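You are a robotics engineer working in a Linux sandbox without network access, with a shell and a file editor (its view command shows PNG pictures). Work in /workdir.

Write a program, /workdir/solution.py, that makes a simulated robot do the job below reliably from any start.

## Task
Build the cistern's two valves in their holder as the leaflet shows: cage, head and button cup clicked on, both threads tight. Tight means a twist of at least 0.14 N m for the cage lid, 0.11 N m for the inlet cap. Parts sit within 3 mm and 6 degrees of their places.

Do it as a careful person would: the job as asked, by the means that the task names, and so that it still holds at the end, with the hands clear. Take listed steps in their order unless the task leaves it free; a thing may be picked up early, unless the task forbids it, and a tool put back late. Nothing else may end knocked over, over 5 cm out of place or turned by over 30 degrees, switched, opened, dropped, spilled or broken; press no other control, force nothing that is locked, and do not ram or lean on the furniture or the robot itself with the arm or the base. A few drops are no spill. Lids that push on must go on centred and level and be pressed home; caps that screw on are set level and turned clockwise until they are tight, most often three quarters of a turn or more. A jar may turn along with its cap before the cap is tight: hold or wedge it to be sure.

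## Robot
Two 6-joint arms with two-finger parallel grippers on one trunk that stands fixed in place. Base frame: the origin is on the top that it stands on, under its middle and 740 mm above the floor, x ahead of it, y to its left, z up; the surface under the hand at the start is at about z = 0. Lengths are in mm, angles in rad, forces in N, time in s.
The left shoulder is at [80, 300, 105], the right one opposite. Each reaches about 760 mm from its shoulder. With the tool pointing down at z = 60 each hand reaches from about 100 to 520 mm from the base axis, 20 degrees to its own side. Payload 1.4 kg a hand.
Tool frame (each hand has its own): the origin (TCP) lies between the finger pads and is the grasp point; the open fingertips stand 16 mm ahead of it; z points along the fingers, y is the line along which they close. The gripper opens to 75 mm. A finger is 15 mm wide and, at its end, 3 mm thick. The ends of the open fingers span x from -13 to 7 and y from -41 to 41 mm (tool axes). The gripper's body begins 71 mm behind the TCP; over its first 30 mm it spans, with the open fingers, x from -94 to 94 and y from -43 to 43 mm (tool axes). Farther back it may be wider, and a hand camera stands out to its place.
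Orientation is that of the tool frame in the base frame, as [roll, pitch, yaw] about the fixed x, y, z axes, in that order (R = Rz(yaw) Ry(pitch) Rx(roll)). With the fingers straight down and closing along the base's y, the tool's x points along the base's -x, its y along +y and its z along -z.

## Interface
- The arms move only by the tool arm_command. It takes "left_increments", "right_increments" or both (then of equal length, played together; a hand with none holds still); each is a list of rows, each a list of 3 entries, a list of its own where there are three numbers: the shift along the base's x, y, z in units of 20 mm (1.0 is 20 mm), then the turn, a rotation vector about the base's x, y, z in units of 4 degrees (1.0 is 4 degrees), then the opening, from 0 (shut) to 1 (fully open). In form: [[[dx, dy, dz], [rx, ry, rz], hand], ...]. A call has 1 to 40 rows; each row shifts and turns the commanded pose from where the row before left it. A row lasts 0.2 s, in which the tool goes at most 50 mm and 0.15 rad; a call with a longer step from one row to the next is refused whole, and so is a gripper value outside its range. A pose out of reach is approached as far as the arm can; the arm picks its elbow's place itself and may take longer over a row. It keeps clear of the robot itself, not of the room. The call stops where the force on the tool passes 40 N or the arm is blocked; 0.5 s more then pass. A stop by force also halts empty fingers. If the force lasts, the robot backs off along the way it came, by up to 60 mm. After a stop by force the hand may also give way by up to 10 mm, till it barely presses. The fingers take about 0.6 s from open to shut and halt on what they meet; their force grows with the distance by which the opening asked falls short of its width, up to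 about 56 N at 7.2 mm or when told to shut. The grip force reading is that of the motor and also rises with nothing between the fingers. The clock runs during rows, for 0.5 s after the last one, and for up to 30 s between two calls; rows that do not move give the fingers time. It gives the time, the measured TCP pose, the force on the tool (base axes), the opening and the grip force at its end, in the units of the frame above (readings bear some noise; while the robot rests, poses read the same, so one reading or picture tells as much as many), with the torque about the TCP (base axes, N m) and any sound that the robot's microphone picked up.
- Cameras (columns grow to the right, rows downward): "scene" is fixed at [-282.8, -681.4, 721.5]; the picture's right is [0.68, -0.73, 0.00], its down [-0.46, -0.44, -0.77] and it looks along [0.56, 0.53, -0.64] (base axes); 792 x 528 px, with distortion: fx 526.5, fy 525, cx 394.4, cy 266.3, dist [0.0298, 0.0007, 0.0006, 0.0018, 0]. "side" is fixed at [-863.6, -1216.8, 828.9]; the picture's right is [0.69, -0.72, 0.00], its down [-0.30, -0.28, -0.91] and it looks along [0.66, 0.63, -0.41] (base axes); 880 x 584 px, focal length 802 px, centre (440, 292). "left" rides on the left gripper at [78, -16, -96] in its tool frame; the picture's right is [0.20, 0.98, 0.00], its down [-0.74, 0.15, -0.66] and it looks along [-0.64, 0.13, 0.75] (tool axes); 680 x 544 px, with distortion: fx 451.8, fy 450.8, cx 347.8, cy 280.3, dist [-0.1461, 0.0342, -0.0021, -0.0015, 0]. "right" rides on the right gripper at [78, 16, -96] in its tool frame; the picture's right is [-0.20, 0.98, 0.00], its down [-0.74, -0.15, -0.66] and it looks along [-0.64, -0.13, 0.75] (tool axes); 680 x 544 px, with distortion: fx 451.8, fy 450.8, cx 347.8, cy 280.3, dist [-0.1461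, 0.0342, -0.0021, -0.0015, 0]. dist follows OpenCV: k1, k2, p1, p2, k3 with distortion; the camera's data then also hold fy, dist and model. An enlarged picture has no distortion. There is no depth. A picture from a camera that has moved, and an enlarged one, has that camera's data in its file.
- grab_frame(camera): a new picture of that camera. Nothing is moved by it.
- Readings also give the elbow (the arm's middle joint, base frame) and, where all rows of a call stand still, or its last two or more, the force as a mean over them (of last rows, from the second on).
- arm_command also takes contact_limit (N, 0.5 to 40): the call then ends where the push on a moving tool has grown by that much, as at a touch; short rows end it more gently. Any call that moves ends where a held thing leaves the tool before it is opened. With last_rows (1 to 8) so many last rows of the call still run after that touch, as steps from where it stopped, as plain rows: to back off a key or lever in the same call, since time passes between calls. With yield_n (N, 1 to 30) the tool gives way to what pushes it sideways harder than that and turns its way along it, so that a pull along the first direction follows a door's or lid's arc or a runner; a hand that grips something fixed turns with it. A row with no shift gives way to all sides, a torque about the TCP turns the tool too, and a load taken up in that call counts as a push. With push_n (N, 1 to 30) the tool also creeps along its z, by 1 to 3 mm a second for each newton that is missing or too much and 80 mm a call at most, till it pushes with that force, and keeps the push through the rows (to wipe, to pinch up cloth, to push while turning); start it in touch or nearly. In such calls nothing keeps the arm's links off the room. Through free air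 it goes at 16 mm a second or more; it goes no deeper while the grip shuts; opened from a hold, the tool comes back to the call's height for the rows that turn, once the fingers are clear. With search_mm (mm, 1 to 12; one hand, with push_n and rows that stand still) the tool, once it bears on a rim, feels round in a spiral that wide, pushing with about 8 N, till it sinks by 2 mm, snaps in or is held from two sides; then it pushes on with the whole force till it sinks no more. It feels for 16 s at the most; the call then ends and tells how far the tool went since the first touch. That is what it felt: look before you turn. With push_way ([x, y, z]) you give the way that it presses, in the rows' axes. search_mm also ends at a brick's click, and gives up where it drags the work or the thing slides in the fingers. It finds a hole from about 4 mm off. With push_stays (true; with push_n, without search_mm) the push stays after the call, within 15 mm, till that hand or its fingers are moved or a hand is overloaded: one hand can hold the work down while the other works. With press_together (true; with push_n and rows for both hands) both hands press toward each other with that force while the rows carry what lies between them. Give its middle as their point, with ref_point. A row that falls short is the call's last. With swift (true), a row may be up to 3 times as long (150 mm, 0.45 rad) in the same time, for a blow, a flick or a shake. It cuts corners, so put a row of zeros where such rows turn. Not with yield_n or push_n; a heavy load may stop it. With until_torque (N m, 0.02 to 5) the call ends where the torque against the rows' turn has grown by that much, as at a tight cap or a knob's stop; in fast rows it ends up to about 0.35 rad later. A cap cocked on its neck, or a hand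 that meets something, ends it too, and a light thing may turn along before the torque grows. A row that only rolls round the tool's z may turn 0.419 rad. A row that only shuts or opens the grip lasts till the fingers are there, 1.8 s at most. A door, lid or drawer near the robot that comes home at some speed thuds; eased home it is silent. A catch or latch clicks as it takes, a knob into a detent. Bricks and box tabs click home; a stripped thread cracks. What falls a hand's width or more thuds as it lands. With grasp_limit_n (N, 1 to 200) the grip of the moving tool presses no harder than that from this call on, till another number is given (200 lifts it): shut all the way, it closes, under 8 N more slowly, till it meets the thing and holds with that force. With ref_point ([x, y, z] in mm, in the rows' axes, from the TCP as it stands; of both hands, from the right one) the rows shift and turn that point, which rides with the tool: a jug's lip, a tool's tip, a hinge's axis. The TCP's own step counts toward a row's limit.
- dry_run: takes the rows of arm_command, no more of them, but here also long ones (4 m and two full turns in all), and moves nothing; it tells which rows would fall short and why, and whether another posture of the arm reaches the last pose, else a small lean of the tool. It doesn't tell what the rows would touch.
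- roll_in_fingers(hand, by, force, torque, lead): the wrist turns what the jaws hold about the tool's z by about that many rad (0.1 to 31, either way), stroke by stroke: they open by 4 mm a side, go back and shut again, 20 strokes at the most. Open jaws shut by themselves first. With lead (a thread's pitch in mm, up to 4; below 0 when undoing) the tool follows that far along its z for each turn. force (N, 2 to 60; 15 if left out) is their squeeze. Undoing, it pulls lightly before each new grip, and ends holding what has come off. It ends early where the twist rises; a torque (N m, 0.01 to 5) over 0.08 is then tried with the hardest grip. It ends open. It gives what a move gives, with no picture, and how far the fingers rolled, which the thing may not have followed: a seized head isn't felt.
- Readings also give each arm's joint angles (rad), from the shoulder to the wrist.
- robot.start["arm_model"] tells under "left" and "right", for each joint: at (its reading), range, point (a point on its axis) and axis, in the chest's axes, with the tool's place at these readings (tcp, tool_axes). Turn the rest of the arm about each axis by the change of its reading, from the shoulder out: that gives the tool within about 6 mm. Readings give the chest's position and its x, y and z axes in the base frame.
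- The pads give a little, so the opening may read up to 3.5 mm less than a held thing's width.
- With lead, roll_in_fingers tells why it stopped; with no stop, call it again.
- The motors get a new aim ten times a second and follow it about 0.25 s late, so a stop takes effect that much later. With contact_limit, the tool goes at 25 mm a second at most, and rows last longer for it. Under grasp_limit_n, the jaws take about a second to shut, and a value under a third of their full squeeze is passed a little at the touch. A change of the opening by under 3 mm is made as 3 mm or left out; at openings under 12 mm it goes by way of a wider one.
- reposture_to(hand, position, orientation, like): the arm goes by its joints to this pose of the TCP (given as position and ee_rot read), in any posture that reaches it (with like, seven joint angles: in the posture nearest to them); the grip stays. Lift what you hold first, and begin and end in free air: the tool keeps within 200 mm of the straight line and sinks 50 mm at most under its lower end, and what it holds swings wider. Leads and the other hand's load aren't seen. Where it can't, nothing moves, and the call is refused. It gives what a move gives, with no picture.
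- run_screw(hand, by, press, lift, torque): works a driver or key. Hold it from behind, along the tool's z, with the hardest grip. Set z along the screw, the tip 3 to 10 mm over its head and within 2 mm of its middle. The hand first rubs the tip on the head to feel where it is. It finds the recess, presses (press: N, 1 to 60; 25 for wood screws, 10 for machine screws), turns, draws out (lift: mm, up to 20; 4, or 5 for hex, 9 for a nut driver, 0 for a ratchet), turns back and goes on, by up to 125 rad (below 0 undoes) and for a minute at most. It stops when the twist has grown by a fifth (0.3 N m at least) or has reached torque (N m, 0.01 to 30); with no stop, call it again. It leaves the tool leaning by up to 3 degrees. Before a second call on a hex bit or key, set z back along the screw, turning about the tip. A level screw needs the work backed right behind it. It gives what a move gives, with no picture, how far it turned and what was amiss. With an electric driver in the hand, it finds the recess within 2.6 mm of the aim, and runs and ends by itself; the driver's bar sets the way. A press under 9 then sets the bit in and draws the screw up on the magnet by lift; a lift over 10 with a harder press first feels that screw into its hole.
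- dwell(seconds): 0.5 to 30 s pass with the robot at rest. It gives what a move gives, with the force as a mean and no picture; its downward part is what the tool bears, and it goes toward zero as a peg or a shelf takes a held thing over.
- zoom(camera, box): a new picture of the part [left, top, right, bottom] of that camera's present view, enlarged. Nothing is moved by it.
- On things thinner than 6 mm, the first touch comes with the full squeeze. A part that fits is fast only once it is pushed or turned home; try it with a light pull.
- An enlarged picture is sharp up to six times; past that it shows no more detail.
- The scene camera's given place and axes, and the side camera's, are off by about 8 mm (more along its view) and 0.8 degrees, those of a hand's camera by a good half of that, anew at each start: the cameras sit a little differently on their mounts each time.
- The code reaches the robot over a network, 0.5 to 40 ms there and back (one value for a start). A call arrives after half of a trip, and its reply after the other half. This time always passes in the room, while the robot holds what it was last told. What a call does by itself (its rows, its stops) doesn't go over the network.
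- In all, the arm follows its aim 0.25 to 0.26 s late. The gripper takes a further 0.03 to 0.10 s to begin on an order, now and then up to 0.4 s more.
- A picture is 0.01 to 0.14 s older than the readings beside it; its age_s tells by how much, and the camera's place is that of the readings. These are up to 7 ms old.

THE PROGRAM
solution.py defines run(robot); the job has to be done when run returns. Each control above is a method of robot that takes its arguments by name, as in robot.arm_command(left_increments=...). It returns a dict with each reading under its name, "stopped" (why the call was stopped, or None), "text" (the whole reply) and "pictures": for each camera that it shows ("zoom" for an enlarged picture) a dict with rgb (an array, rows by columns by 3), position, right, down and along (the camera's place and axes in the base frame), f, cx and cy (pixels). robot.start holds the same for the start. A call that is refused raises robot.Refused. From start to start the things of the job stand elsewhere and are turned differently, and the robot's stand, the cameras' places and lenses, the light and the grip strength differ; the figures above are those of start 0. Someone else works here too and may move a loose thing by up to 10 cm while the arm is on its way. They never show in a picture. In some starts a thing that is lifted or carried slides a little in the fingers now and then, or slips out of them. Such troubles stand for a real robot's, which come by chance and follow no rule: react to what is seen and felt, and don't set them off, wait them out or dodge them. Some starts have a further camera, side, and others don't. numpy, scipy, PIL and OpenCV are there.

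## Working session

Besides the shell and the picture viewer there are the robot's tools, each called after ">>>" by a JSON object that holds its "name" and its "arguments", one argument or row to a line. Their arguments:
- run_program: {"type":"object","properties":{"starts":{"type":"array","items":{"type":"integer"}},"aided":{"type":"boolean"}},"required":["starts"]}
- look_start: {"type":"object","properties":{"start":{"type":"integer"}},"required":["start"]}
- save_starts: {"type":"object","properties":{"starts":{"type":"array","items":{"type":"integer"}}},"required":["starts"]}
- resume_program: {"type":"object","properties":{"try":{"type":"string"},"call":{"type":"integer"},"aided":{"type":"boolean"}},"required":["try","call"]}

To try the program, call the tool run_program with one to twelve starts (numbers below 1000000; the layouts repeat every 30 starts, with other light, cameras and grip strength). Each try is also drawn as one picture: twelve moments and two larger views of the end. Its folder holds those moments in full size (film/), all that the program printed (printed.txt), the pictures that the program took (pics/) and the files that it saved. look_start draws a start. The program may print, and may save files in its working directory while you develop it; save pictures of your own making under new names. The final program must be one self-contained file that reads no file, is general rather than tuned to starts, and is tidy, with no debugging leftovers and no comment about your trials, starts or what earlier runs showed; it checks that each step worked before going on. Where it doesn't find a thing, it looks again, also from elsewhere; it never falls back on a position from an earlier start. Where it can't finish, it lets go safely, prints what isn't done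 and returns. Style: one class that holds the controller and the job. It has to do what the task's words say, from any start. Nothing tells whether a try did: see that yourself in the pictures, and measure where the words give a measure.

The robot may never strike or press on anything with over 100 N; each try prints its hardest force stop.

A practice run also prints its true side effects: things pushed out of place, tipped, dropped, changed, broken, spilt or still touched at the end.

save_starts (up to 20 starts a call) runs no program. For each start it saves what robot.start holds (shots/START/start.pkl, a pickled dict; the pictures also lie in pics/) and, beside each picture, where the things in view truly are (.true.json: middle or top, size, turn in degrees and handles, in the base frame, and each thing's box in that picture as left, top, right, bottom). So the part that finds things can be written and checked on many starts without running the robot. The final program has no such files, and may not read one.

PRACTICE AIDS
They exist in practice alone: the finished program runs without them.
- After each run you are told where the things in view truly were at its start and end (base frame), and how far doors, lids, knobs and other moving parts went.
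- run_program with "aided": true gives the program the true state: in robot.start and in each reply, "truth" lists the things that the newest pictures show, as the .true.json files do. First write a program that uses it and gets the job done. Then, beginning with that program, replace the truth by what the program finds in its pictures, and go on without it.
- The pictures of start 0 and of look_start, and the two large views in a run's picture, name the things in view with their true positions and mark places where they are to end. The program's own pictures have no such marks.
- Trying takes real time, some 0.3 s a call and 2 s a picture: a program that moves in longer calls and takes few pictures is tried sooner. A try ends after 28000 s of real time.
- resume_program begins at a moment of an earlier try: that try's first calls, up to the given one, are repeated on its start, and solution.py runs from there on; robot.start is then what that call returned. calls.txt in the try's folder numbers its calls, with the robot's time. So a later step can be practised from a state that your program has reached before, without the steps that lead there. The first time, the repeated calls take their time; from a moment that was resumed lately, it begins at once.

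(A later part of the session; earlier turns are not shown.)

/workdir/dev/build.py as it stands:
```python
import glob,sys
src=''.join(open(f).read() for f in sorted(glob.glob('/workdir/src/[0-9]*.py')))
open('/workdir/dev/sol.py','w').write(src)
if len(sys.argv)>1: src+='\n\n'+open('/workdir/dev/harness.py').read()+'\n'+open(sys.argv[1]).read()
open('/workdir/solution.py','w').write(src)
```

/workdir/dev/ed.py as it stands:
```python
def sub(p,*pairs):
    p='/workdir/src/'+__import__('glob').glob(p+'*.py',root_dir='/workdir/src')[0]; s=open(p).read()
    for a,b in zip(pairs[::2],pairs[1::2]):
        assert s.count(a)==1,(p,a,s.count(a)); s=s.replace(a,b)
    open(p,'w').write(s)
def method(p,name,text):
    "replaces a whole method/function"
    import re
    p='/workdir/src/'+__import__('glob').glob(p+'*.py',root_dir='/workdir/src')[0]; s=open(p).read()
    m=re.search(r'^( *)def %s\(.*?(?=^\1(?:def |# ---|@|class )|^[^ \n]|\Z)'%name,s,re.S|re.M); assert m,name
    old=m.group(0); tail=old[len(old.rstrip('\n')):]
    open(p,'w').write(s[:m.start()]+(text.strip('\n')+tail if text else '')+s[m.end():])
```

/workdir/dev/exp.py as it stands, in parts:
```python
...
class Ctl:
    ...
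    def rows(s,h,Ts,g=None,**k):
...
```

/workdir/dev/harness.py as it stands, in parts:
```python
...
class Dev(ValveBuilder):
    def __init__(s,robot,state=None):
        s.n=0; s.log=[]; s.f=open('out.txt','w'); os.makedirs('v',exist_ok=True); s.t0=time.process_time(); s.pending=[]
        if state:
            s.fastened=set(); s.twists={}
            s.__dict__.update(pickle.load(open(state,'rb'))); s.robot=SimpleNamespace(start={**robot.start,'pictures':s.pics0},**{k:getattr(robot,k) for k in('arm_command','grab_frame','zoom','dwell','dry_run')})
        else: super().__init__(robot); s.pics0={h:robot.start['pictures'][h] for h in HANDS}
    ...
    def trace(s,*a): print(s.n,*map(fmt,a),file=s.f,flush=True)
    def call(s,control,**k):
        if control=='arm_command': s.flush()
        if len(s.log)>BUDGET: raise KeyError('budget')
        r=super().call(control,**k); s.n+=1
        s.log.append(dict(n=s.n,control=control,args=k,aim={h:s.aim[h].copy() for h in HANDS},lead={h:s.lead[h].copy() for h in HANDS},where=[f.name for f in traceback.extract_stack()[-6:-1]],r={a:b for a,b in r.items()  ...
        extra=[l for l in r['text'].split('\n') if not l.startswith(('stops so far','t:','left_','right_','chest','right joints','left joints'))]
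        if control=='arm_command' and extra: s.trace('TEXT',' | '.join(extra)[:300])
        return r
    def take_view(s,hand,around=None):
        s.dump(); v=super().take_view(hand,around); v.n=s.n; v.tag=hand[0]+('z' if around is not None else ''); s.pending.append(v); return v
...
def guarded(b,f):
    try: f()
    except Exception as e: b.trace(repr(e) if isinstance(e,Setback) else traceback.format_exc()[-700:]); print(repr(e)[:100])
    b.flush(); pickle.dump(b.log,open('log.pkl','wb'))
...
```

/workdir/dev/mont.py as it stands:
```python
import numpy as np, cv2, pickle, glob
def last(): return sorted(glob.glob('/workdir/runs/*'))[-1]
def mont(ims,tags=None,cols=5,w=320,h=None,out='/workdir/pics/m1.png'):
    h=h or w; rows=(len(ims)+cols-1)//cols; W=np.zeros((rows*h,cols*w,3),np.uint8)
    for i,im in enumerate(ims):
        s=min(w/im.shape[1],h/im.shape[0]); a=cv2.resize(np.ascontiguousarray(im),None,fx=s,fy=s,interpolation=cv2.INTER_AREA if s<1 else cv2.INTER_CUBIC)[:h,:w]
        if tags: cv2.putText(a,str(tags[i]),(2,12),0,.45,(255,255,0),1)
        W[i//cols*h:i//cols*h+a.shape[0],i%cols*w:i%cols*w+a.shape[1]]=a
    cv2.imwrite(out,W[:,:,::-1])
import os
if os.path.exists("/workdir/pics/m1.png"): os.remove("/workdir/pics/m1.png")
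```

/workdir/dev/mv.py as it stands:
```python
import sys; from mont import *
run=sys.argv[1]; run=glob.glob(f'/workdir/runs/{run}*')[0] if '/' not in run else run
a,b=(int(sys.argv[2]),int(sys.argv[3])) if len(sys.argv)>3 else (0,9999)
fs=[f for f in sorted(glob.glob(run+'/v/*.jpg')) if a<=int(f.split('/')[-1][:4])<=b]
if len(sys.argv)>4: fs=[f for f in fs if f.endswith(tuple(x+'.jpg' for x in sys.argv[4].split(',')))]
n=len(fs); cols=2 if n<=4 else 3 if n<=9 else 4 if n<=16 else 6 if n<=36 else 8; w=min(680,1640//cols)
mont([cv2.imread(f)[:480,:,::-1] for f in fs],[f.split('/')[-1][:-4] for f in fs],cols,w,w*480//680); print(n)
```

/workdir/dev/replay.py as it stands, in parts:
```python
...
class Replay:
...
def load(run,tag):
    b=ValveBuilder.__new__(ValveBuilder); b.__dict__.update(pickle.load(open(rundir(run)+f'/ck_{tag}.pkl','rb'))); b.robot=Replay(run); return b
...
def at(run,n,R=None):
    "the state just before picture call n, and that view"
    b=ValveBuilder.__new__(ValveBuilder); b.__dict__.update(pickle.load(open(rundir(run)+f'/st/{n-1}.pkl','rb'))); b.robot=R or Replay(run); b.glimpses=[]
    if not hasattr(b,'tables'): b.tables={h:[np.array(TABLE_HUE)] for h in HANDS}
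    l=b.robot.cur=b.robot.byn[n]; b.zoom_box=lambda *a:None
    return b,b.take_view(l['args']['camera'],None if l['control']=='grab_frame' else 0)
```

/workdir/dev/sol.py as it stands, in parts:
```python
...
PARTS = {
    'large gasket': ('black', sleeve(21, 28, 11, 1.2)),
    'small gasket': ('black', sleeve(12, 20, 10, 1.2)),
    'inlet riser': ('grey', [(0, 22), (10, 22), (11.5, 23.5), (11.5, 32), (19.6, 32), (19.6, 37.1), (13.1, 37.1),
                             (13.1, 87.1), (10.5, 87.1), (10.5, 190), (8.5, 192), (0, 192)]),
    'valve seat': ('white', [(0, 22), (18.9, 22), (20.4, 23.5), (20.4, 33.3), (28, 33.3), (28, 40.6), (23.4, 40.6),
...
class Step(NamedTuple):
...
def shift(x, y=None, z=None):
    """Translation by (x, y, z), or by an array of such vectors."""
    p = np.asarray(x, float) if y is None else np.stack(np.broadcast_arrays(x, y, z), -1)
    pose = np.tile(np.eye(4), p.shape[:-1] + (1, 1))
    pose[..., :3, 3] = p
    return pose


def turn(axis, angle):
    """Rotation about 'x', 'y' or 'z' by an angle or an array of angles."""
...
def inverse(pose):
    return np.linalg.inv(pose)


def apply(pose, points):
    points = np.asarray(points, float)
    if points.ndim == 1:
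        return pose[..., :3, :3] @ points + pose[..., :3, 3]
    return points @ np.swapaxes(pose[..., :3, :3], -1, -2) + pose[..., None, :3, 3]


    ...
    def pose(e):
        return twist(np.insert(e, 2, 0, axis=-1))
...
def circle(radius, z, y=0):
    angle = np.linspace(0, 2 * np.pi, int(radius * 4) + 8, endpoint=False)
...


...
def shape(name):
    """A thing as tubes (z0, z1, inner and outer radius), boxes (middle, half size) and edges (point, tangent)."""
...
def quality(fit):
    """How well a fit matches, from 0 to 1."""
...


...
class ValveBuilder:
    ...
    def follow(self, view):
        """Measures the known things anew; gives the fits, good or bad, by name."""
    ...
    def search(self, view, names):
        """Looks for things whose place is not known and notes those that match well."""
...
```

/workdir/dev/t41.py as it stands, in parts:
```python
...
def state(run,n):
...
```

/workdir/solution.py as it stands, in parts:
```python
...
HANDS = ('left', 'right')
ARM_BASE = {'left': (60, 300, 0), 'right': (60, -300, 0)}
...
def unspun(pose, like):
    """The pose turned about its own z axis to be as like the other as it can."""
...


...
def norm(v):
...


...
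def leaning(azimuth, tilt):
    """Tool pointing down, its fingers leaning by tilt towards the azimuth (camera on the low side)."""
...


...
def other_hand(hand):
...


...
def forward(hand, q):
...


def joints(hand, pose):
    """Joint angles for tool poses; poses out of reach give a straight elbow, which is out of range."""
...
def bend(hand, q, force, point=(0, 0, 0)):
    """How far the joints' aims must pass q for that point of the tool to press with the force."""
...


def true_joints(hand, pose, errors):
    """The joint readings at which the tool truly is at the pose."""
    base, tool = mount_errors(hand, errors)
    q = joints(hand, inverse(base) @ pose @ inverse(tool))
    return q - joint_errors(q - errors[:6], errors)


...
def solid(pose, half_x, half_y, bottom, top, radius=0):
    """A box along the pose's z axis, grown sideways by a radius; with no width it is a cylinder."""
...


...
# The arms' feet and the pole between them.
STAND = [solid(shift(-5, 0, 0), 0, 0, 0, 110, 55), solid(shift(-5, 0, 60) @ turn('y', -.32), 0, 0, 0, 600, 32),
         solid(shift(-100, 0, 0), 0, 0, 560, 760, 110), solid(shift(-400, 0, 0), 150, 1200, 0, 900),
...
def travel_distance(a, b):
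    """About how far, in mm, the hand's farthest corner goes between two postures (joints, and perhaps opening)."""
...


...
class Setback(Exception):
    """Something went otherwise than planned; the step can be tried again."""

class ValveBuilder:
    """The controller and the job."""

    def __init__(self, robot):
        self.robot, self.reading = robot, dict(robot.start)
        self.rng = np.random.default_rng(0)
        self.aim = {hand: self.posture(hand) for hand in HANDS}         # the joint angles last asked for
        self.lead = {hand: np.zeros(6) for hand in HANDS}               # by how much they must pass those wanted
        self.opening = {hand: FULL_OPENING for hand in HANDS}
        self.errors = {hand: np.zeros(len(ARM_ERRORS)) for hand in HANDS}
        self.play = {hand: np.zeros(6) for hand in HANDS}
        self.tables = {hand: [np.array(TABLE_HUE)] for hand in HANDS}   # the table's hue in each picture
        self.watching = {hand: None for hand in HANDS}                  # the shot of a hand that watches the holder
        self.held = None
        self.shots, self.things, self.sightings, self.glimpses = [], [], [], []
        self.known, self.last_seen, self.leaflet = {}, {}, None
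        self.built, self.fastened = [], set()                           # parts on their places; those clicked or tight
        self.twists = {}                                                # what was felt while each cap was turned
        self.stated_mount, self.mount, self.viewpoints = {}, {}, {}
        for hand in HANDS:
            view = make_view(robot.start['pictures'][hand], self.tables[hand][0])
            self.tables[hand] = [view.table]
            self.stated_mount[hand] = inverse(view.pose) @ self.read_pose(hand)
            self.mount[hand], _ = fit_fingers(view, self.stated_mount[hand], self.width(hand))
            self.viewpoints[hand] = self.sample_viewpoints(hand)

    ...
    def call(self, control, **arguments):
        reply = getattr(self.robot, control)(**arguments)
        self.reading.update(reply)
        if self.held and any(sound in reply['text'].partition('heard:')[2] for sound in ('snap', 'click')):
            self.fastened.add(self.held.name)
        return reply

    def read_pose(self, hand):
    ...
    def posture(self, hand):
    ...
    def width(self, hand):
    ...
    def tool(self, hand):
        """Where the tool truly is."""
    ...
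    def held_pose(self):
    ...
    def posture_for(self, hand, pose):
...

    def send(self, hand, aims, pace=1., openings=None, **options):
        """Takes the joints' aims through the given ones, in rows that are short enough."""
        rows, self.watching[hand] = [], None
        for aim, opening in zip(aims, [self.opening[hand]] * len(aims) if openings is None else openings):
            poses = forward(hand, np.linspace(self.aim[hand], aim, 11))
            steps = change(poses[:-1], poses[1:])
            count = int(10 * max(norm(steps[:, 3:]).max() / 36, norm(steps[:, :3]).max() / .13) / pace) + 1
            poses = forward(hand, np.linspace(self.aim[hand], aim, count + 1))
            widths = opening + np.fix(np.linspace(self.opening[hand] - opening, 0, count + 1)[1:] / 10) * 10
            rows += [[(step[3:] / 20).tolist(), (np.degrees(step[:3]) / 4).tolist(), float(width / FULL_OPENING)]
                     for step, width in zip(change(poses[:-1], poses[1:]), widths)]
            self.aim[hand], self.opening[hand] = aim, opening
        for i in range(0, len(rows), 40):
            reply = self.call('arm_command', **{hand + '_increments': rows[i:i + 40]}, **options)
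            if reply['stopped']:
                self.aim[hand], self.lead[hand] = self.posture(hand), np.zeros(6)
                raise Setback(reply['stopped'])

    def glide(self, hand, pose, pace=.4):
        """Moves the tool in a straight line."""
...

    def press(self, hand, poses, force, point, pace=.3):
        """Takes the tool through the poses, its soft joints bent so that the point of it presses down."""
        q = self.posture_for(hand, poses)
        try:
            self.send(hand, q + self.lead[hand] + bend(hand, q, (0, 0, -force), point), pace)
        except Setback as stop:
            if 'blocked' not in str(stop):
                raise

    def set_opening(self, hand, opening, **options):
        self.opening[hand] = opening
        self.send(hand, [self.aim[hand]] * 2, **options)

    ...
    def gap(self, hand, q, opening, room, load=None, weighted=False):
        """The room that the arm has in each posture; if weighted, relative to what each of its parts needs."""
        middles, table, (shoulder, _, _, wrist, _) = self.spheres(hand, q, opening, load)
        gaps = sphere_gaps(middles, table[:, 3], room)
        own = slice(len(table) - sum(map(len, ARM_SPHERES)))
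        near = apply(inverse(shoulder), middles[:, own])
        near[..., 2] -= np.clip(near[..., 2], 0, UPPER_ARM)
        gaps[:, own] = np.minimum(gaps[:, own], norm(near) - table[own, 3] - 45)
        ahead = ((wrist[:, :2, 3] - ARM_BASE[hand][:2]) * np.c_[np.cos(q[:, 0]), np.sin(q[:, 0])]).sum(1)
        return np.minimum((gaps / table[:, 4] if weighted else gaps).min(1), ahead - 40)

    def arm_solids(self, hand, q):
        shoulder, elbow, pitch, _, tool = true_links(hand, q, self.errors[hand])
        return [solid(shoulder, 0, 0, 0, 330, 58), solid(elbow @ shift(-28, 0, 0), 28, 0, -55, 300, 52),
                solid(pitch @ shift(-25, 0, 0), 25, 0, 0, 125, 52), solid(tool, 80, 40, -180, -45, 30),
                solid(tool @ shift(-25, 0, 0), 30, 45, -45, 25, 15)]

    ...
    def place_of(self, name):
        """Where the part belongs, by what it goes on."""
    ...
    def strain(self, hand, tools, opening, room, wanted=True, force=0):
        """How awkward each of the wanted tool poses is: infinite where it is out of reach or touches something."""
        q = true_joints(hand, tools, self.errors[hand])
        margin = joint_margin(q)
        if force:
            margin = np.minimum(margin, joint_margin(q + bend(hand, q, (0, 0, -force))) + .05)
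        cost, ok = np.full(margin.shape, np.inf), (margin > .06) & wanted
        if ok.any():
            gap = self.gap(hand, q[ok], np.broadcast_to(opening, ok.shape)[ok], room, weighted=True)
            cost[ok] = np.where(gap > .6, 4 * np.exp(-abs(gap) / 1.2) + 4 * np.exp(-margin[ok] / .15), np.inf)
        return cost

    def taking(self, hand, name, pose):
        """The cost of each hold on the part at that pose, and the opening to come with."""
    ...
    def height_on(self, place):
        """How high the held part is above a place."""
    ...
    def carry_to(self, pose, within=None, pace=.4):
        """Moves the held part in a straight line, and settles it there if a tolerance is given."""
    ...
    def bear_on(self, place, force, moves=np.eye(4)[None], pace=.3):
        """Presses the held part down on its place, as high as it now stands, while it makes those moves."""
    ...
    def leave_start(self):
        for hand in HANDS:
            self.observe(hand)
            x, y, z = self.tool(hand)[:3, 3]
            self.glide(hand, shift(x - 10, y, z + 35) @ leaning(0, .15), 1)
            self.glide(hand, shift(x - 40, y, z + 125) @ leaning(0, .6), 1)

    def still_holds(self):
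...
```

View /workdir/pics/m1.png

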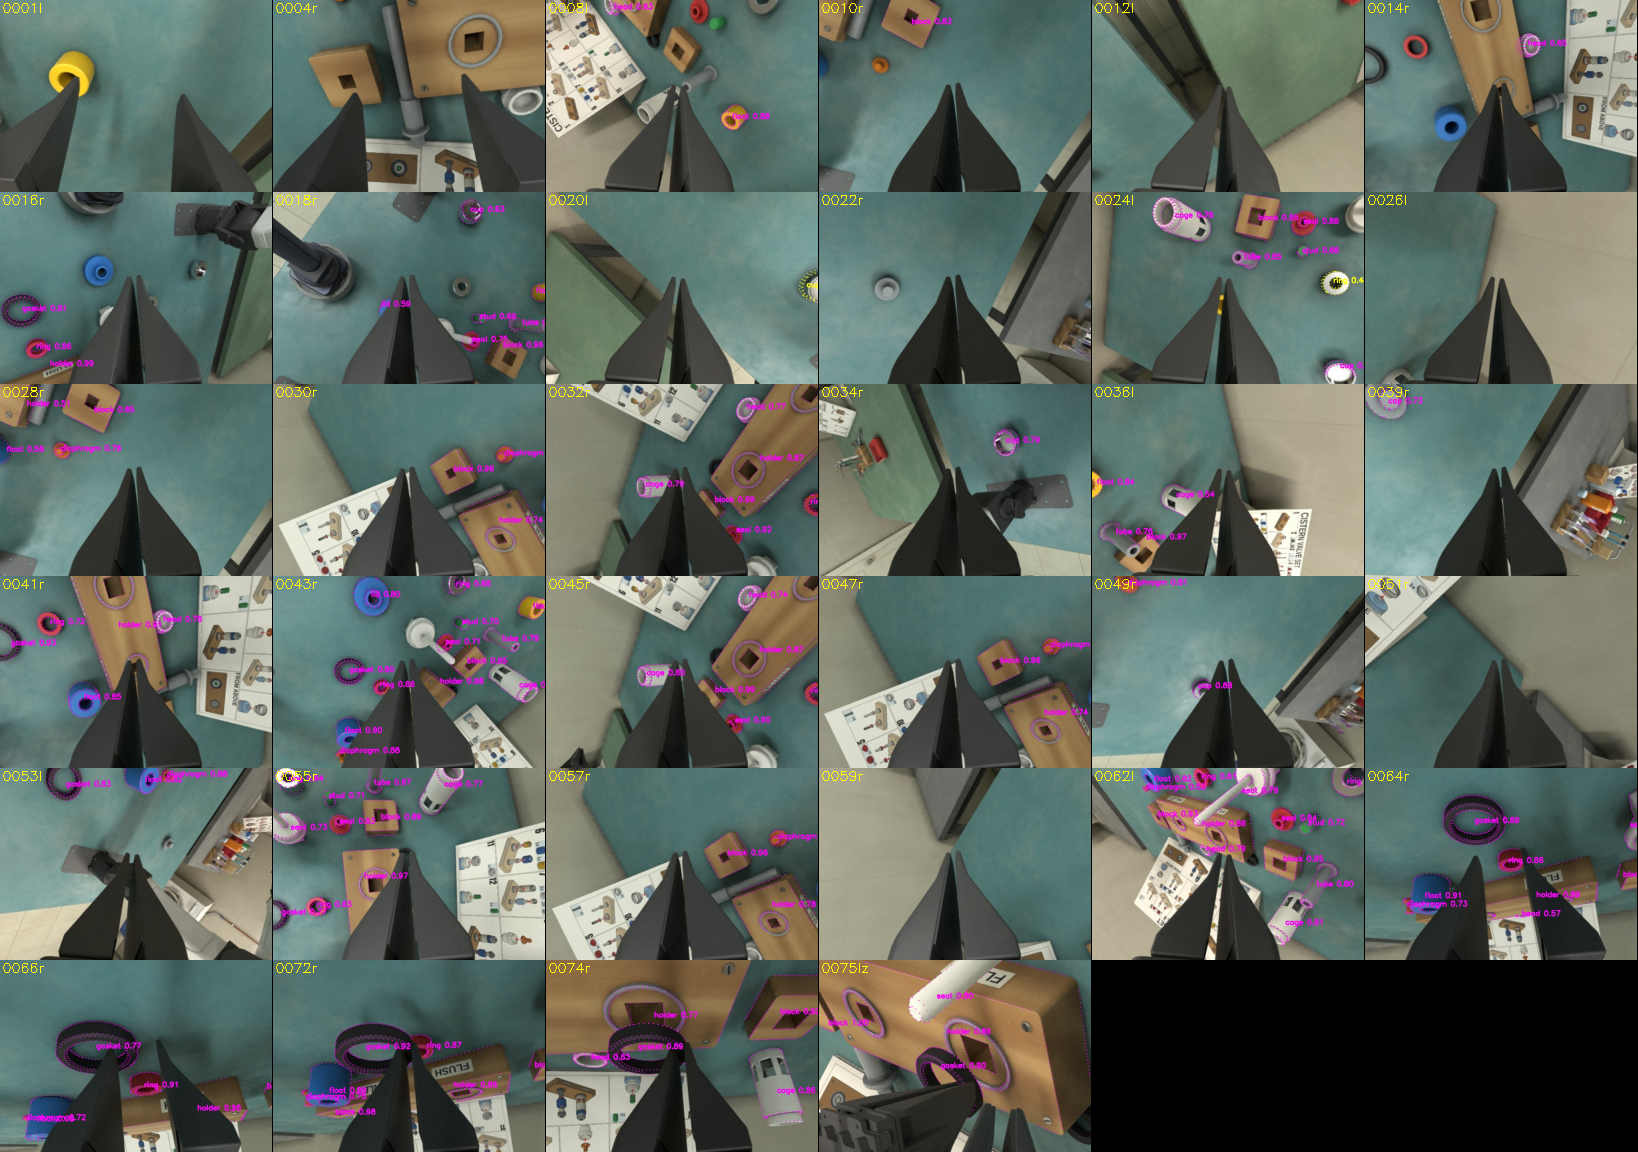

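```bash
cd /workdir/dev; export OMP_NUM_THREADS=1; python - <<'EOF'
import json,glob
from replay import *
print(open(glob.glob('/workdir/shots/0/pics/*scene*.true.json')[0]).read()[:700])
EOF
cat > t43.py <<'EOF'
from replay import *
R=Replay('041_start0')
for n in (4,30,47,57,32,45,55):
    b,v=at('041_start0',n,R); b.trace=print
    b.follow(v)
    of=b.fit_afresh
    def ff(view,name,pose,d,l):
        f=of(view,name,pose,d,l)
        print(n,name,apply(pose,shape(name).middle).round(),pose[:3,2].round(1),f and 'q%.2f sh%.2f fr%.2f'%(quality(f),f.share,f.free)); return f
    b.fit_afresh=ff
    b.search(v,['small gasket','inlet riser'])
EOF
python t43.py
```

```text
{"time_s": 0.0, "things": [{"name": "large gasket", "centre": [198.0, -135.0, 6.0], "size": [56.0, 56.0, 11.0], "yaw": -62.0, "tilt": 0, "foot_top_z": [0.0, 11.0], "box": [336, 299, 363, 322]}, {"name": "valve seat", "centre": [247.0, 14.0, 77.0], "size": [56.0, 56.0, 153.0], "yaw": 14.0, "tilt": 0, "foot_top_z": [0.0, 153.0], "box": [305, 205, 331, 271]}, {"name": "flush seal", "centre": [334.0, 36.0, 8.0], "size": [42.0, 40.0, 16.0], "yaw": -93.0, "tilt": 0, "foot_top_z": [0.0, 16.0], "box": [333, 237, 352, 250]}, {"name": "lift tube", "centre": [415.0, 126.0, 43.0], "size": [34.0, 32.0, 86.0], "yaw": 67.0, "tilt": 0, "foot_top_z": [0.0, 86.0], "box": [335, 181, 349, 218]}, {"name": "flush
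4 small gasket [ 527. -315.    5.] [0. 0. 1.] q0.28 sh1.00 fr0.23
4 small gasket [ 639. -372.    5.] [0. 0. 1.] q0.36 sh0.95 fr0.01
4 inlet riser [ 426. -297.   96.] [0. 0. 1.] q0.27 sh0.75 fr0.30
4 inlet riser [ 447. -301.   96.] [0. 0. 1.] q0.23 sh0.72 fr0.42
4 inlet riser [ 469. -306.   96.] [0. 0. 1.] q0.23 sh0.70 fr0.43
4 inlet riser [ 554. -359.   16.] [ 0.3  1.  -0.1] q0.33 sh0.62 fr0.38
4 inlet riser [ 453. -312.   16.] [-1.   0.  -0.1] q0.66 sh1.00 fr0.44
4 inlet riser [ 631. -296.   16.] [ 0.7 -0.7 -0.1] q0.22 sh0.67 fr0.23
30 inlet riser [ 400. -341.   96.] [0. 0. 1.] q0.34 sh0.65 fr0.24
30 inlet riser [ 423. -340.   96.] [0. 0. 1.] q0.28 sh0.55 fr0.30
30 inlet riser [ 472. -312.   16.] [ 0.9  0.5 -0.1] q0.19 sh0.71 fr0.14
30 inlet riser [ 435. -329.   16.] [-1.   0.  -0.1] q0.78 sh0.43 fr0.43
30 inlet riser [ 455. -329.   16.] [-1.   0.  -0.1] q0.67 sh0.44 fr0.35
47 inlet riser [ 396. -341.   96.] [0. 0. 1.] q0.34 sh0.67 fr0.25
47 inlet riser [ 417. -336.   96.] [0. 0. 1.] q0.28 sh0.61 fr0.30
47 inlet riser [ 436. -328.   16.] [-1.   0.  -0.1] q0.76 sh0.43 fr0.43
47 inlet riser [ 451. -332.   16.] [ 1.  -0.  -0.1] q0.36 sh0.72 fr0.26
57 inlet riser [ 400. -341.   96.] [0. 0. 1.] q0.33 sh0.65 fr0.24
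57 inlet riser [ 422. -336.   96.] [0. 0. 1.] q0.26 sh0.59 fr0.32
57 inlet riser [ 434. -329.   16.] [-1.   0.  -0.1] q0.79 sh0.42 fr0.48
57 inlet riser [ 464. -330.   16.] [-1.   0.  -0.1] q0.57 sh0.43 fr0.33
57 inlet riser [ 473. -310.   16.] [ 0.8  0.5 -0.1] q0.18 sh0.69 fr0.19
55 inlet riser [ 517. -203.   96.] [0. 0. 1.] q0.33 sh0.44 fr0.06
```

```bash
cd /workdir/dev; export OMP_NUM_THREADS=1; cat > truth.py <<'EOF'
import json,glob,numpy as np
def truth(s):
    d={}
    for f in sorted(glob.glob(f'/workdir/shots/{s}/pics/*.true.json')):
        for t in json.load(open(f))['things']: d[t['name']]=t
    return d
EOF
python - <<'EOF'
from truth import *
from replay import *
import collections
print(collections.Counter(n for s in range(30) for n in truth(s)))
im=np.full((700,1400,3),255,np.uint8)
pts=[];hp=[]
for s in range(30):
    T=truth(s); h=[t for n,t in T.items() if 'holder' in n and 'block' not in n]
    for n,t in T.items():
        if n in PARTS:
            p=np.array(t['centre']); pts.append(p); cv2.circle(im,(int(700-p[1]),int(680-p[0])),3,(0,0,200),-1)
            if h: hp.append(apply(inverse(shift(h[0]['centre'])@turn('z',np.radians((h[0]['yaw']+45.5)%90-45.5))),p))
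    odd=[(n,t['tilt'],t['centre'][2]) for n,t in T.items() if n in PARTS and t['tilt']]
    print(s,h and (h[0]['centre'],h[0]['yaw']),odd)
print(np.percentile(pts,[0,1,5,50,95,99,100],axis=0)); print(len(hp),np.percentile(hp,[0,1,5,50,95,99,100],axis=0) if hp else '')
EOF
```

```text
Counter({'large gasket': 30, 'valve seat': 30, 'flush seal': 30, 'lift tube': 30, 'flush float': 30, 'full flush ring': 30, 'half flush stud': 30, 'inlet riser': 30, 'inlet float': 30, 'inlet diaphragm': 30, 'valve cage': 30, 'cage lid': 30, 'button cup': 30, 'inlet head': 30, 'small gasket': 29, 'height ring': 29, 'inlet cap': 1, 'riser holder': 1})
0 ([420.0, -385.0, 13.0], -90.0) [('inlet riser', 94, 16.0)]
1 [] [('inlet riser', 94, 16.0), ('valve cage', 90, 28.0)]
2 [] [('inlet riser', 94, 16.0), ('valve cage', 90, 28.0)]
3 [] [('inlet riser', 93, 16.0), ('valve cage', 90, 28.0)]
4 [] [('inlet riser', 93, 16.0), ('valve cage', 90, 28.0)]
5 [] [('valve seat', 9, 77.0), ('inlet riser', 94, 16.0), ('valve cage', 90, 28.0)]
6 [] [('inlet riser', 94, 16.0), ('valve cage', 90, 28.0)]
7 [] [('inlet riser', 94, 16.0), ('valve cage', 90, 28.0)]
8 [] [('inlet riser', 94, 16.0), ('valve cage', 90, 28.0)]
9 [] [('valve cage', 90, 28.0)]
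10 [] [('inlet riser', 94, 16.0)]
11 [] [('inlet riser', 94, 16.0), ('valve cage', 90, 28.0)]
12 [] [('inlet riser', 94, 16.0), ('valve cage', 90, 28.0)]
13 [] [('inlet riser', 94, 16.0)]
14 [] [('inlet riser', 94, 16.0), ('valve cage', 90, 28.0)]
15 [] [('inlet riser', 94, 16.0), ('valve cage', 90, 28.0)]
16 [] [('inlet riser', 94, 16.0), ('valve cage', 90, 28.0)]
17 [] [('inlet riser', 94, 16.0), ('valve cage', 90, 28.0)]
18 [] [('inlet riser', 94, 16.0), ('valve cage', 90, 28.0)]
19 [] [('inlet riser', 94, 16.0), ('valve cage', 90, 28.0)]
20 [] [('valve seat', 90, 28.0), ('inlet riser', 94, 16.0), ('valve cage', 90, 28.0)]
21 [] [('inlet riser', 88, 22.0), ('valve cage', 90, 28.0)]
22 [] [('valve seat', 69, 41.0), ('inlet riser', 94, 16.0), ('valve cage', 90, 28.0)]
23 [] [('inlet riser', 81, 30.0), ('valve cage', 90, 28.0)]
24 [] [('inlet riser', 94, 16.0), ('valve cage', 90, 28.0)]
25 [] [('inlet riser', 95, 25.0), ('valve cage', 90, 28.0)]
26 [] [('inlet riser', 94, 16.0), ('valve cage', 90, 28.0)]
27 [] [('inlet riser', 94, 16.0), ('valve cage', 90, 28.0)]
28 [] [('inlet riser', 94, 16.0), ('valve cage', 90, 28.0)]
29 [] [('inlet riser', 94, 16.0), ('valve cage', 90, 28.0)]
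[[  40.   -756.      5.  ]
 [  71.56 -621.32    5.  ]
 [ 108.   -533.2     5.  ]
 [ 276.      1.     16.  ]
 [ 530.1   524.8    77.  ]
 [ 599.02  694.1    77.  ]
 [ 825.    749.     96.  ]]
15 [[-273.   -183.     -7.  ]
 [-268.24 -154.86   -6.72]
 [-249.2   -42.3    -5.6 ]
 [-101.    399.      3.  ]
 [  72.6   632.5    52.1 ]
 [ 118.52  663.3    61.62]
 [ 130.    671.     64.  ]]
```

```bash
cd /workdir/dev; export OMP_NUM_THREADS=1; python - <<'EOF'
from ed import *
sub('4','''        reply = getattr(self.robot, control)(**arguments)
        self.reading.update(reply)
''','''        try:
            reply = getattr(self.robot, control)(**arguments)
        except self.robot.Refused as refusal:
            raise Setback(str(refusal)) from refusal
        self.reading.update(reply)
''',
'''    def send(self, hand, aims, pace=1., openings=None, **options):
        """Takes the joints' aims through the given ones, in rows that are short enough."""
''','''    def send(self, hand, aims, pace=1., openings=None, batch=40, **options):
        """Takes the joints' aims through the given ones, in rows that are short enough and calls of a batch of rows."""
''',
'''        for i in range(0, len(rows), 40):
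            reply = self.call('arm_command', **{hand + '_increments': rows[i:i + 40]}, **options)
            if reply['stopped']:
                self.aim[hand], self.lead[hand] = self.posture(hand), np.zeros(6)
                raise Setback(reply['stopped'])
''','''        for i in range(0, len(rows), batch):
            reply = self.call('arm_command', **{hand + '_increments': rows[i:i + batch]}, **options)
            if reply['stopped'] or 'out of reach' in reply['text']:
                self.aim[hand], self.lead[hand] = self.posture(hand), np.zeros(6)
                self.call('reposture_to', hand=hand, position=reply[hand + '_position'], orientation=reply[hand + '_ee_rot'],
                          like=reply[hand + '_joint angles'])
                raise Stop(reply['stopped'] or 'the arm cannot get there')
''',
'''

class ValveBuilder:''','''

class Stop(Setback):
    """A move ended early."""


class ValveBuilder:''',
'''        self.held = None
        self.shots''','''        self.shunned = {hand: [] for hand in HANDS}                     # postures near which a move has ended early
        self.held, self.boldness = None, 0                              # chance is mixed into choices after setbacks
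        self.shots''',
'''        ahead = ((wrist''','''        column = middles[:, own] - ARM_BASE[hand]
        column[..., 2] -= np.clip(column[..., 2], 0, 120)
        gaps[:, own] = np.minimum(gaps[:, own], norm(column) - table[own, 3] - 78)
        ahead = ((wrist''',
'''        return [solid(shoulder, 0, 0, 0, 330, 58), solid(elbow @ shift(-28, 0, 0), 28, 0, -55, 300, 52),
                solid(pitch @ shift(-25, 0, 0), 25, 0, 0, 125, 52), solid(tool, 80, 40, -180, -45, 30),
''','''        return [solid(shoulder, 0, 0, 0, 345, 66), solid(elbow @ shift(-28, 0, 0), 28, 0, -70, 315, 68),
                solid(pitch @ shift(-25, 0, 0), 25, 0, 0, 135, 66), solid(tool, 80, 40, -180, -45, 30),
''')
method('4','press','''
    def press(self, hand, poses, force, point, pace=.3):
        """Takes the tool through the poses, its soft joints bent so that the point of it presses down. A hard press
        is built up in short calls, since a long one counts as blocked. Tells whether the arm could give that force."""
        q = self.posture_for(hand, poses)
        aims = q + self.lead[hand] + bend(hand, q, (0, 0, -force), point)
        try:
            self.send(hand, aims, *((.45, None, 3) if stretch(hand, q[-1], force) > 95 else (pace,)))
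        except Stop:
            return False
        return True
''')
sub('1','''def true_joints(''','''def stretch(hand, q, force):
    """How far the tool's aim lies from the tool while that presses down with the force."""
    return norm((forward(hand, q + bend(hand, q, (0, 0, -force))) - forward(hand, q))[..., :3, 3])


def true_joints(''')
sub('3','turn(\'y\', -.32), 0, 0, 0, 600, 32)','turn(\'y\', -.32), 0, 0, 0, 600, 42)')
sub('6','''        return cost

    def taking''','''            if force:
                cost[ok] += (np.maximum(stretch(hand, q[ok], force) - 110, 0) / 25) ** 2
            for shunned in self.shunned[hand]:
                cost[ok] += 5 * np.exp(-(travel_distance(q[ok], shunned) / 120) ** 2)
        return cost

    def taking''')
sub('7','''            x, y, z = self.tool(hand)[:3, 3]
            self.glide(hand, shift(x - 10, y, z + 35) @ leaning(0, .15), 1)
            self.glide(hand, shift(x - 40, y, z + 125) @ leaning(0, .6), 1)
''','''            x, y, z = self.read_pose(hand)[:3, 3]
            self.send(hand, joints(hand, shift([x - 10, x - 40], y, [z + 35, z + 125]) @ leaning(0, [.2, .6])))
''')
s=open('harness.py').read()
s=s.replace("""            s.fastened=set(); s.twists={}
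            s.__dict__.update(pickle.load(open(state,'rb'))); s.robot""","""            s.fastened=set(); s.twists={}; s.shunned={h:[] for h in HANDS}; s.boldness=0
            for f in state.split(): s.__dict__.update(pickle.load(open(f,'rb')))
            s.robot""").replace("('arm_command','grab_frame','zoom','dwell','dry_run')","('arm_command','grab_frame','zoom','dwell','dry_run','Refused','reposture_to')")
open('harness.py','w').write(s)
EOF
cat > res.sh <<'EOF'
#!/bin/bash
# res.sh RUN TAG [tail] [N]: build for resuming at that checkpoint (or at st/N.pkl on top of it)
cd /workdir/dev; d=$(ls -d /workdir/runs/$1* | head -1); python build.py ${3:-e_res.py}; echo "STATE='$d/ck_$2.pkl ${4:+$d/st/$4.pkl}'" >> /workdir/solution.py; grep "CHECKPOINT ${2//_/ }" $d/out.txt; basename $d
EOF
cat > e_seal.py <<'EOF'
def run(robot):
    s=Dev(robot,STATE); hand=s.held.hand
    def job():
        name='flush seal'
        place=unspun(s.place_of(name),s.held_pose())
        def tr(*a): s.trace(*a,(inverse(place)@s.held_pose())[:3,3],np.array(s.reading[hand+'_ft_force']),s.width(hand),'stretch %.0f'%norm(forward(hand,s.aim[hand])[:3,3]-s.read_pose(hand)[:3,3]))
        s.carry_to(place@shift(0,0,99),pace=.15); tr('on')
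        for f in (4,8,11):
            s.bear_on(place,f,shift(0,0,[-1,-2])); tr('grip f',f)
        s.bear_on(place,0); tr('rest')
        s.set_opening(hand,23.5)
        g=inverse(s.held.grip); corner=apply(g,(4.9,0,14.35)); corner2=apply(g,(-5.8,0,14.35)); s.trace('corners',corner,corner2)
        h=s.height_on(place)
        s.held.grip=inverse(shift(np.array([0,0,3.8])-corner)@g)
        s.carry_to(place@shift(0,0,h+1.5),1); tr('open')
        s.take_view(other_hand(hand),apply(place,(0,0,h)))
        h0=h
        for f in range(8,33,4):
            s.bear_on(place,f); tr('f',f)
            if s.height_on(place)<h0-6-f*.4: break
        s.take_view(other_hand(hand),apply(place,(0,0,h)))
        for k in range(2):
            s.bear_on(place,f-2,shift(0,0,[-5,-10])); tr('  slide')
        s.bear_on(place,0); tr('  rest')
        s.take_view(other_hand(hand),apply(place,(0,0,70)))
    guarded(s,job)
EOF
./res.sh 041_start2 height_ring e_seal.py 239
```

```text
222 CHECKPOINT height ring t269 c32
041_start2
```

>>> {"name": "resume_program", "arguments": {
  "try": "041_start2",
  "call": 239
}}

```text
start 2: the program ran to its end; ended at 307 s after 17 calls; force stops 0; side effects: cv seal is still touched; picture: runs/043_start2/film.png
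truly, at the start (base frame, mm): large gasket middle [473.0, -204.0, 6.0], turned 21.0 degrees; valve seat middle [297.0, -98.0, 77.0], turned 107.0 degrees; flush seal middle [265.0, -181.0, 8.0], turned -28.0 degrees; lift tube middle [293.0, -250.0, 43.0], turned 54.0 degrees; flush float middle [224.0, 10.0, 18.0], turned 22.0 degrees; full flush ring middle [339.0, -20.0, 11.0], turned -91.0 degrees; half flush stud middle [455.0, 156.0, 16.0], turned 121.0 degrees; small gasket middle [95.0, -104.0, 5.0], turned 24.0 degrees; inlet riser middle [230.0, -478.0, 16.0], turned 55.0 degrees; height ring middle [487.0, -284.0, 7.0], turned 32.0 degrees; inlet float middle [187.0, -298.0, 24.0], turned 152.0 degrees; inlet diaphragm middle [269.0, -586.0, 14.0], turned 3.0 degrees; valve cage middle [454.0, 17.0, 28.0], turned 173.0 degrees; cage lid middle [125.0, 57.0, 14.0], turned 142.0 degrees; button cup middle [143.0, -185.0, 14.0], turned 97.0 degrees; inlet head middle [70.0, -508.0, 19.0], turned 70.0 degrees
truly, at the end (base frame, mm): large gasket middle [391.0, -255.0, 46.0], turned 3.0 degrees; valve seat middle [390.0, -255.0, 95.0], turned 89.0 degrees; flush seal middle [390.0, -255.0, 113.0], turned -29.0 degrees; lift tube middle [293.0, -250.0, 43.0], turned 54.0 degrees; flush float middle [224.0, 10.0, 18.0], turned 22.0 degrees; full flush ring middle [339.0, -20.0, 11.0], turned -91.0 degrees; half flush stud middle [455.0, 156.0, 16.0], turned 121.0 degrees; small gasket middle [390.0, -390.0, 45.0], turned -65.0 degrees; inlet riser middle [390.0, -390.0, 114.0], turned 89.0 degrees; height ring middle [390.0, -391.0, 112.0], turned -11.0 degrees; inlet float middle [187.0, -298.0, 24.0], turned 152.0 degrees; inlet diaphragm middle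 [269.0, -586.0, 14.0], turned 3.0 degrees; valve cage middle [454.0, 17.0, 28.0], turned 173.0 degrees; cage lid middle [125.0, 57.0, 14.0], turned 142.0 degrees; button cup middle [143.0, -185.0, 14.0], turned 97.0 degrees; inlet head middle [70.0, -508.0, 19.0], turned 70.0 degrees
```

```bash
cd /workdir/dev; cat ../runs/043*/out.txt | cut -c1-200; python mv.py 043
```

```text
240 on [  1.4   0.  100.7] [ 0.5 -0.1  0.5] 11.70 stretch 3
241 grip f 4 [-0.6 -0.5 98.9] [-1.2  0.1  4.8] 12.30 stretch 20
242 grip f 8 [-2.1  0.5 93.2] [1.3 1.1 6. ] 17.10 stretch 36
243 grip f 11 [-2.8 -0.1 87.9] [ 2.5  1.2 11.1] 17.40 stretch 50
244 rest [-0.8 -0.4 90. ] [-0.7  0.1 -0.1] 17.40 stretch 1
245 corners [ 0.7 -0.7  5. ] [ 7.1 -4.4 12.8]
247 open [ 0.8 -0.1 91.3] [-0.8 -0.5 -0.9] 23.40 stretch 1
249 f 8 [-1.7 -1.3 89.2] [ 0.  -0.4  7. ] 23.40 stretch 37
250 f 12 [-3.2 -3.2 85.2] [ 0.3 -0.9  8.2] 23.40 stretch 54
251 f 16 [-6.9 -1.5 71.6] [ 1.5 -1.6  9.4] 23.70 stretch 65
253   slide [-5.7 -1.4 52.4] [ 2.9  0.8 10.5] 23.70 stretch 61
254   slide [-5.7 -1.4 34.7] [ 1.7  0.3 10.1] 23.70 stretch 63
255   rest [-0.8 -2.  37.7] [0.5 3.  2.6] 23.40 stretch 2
3
```

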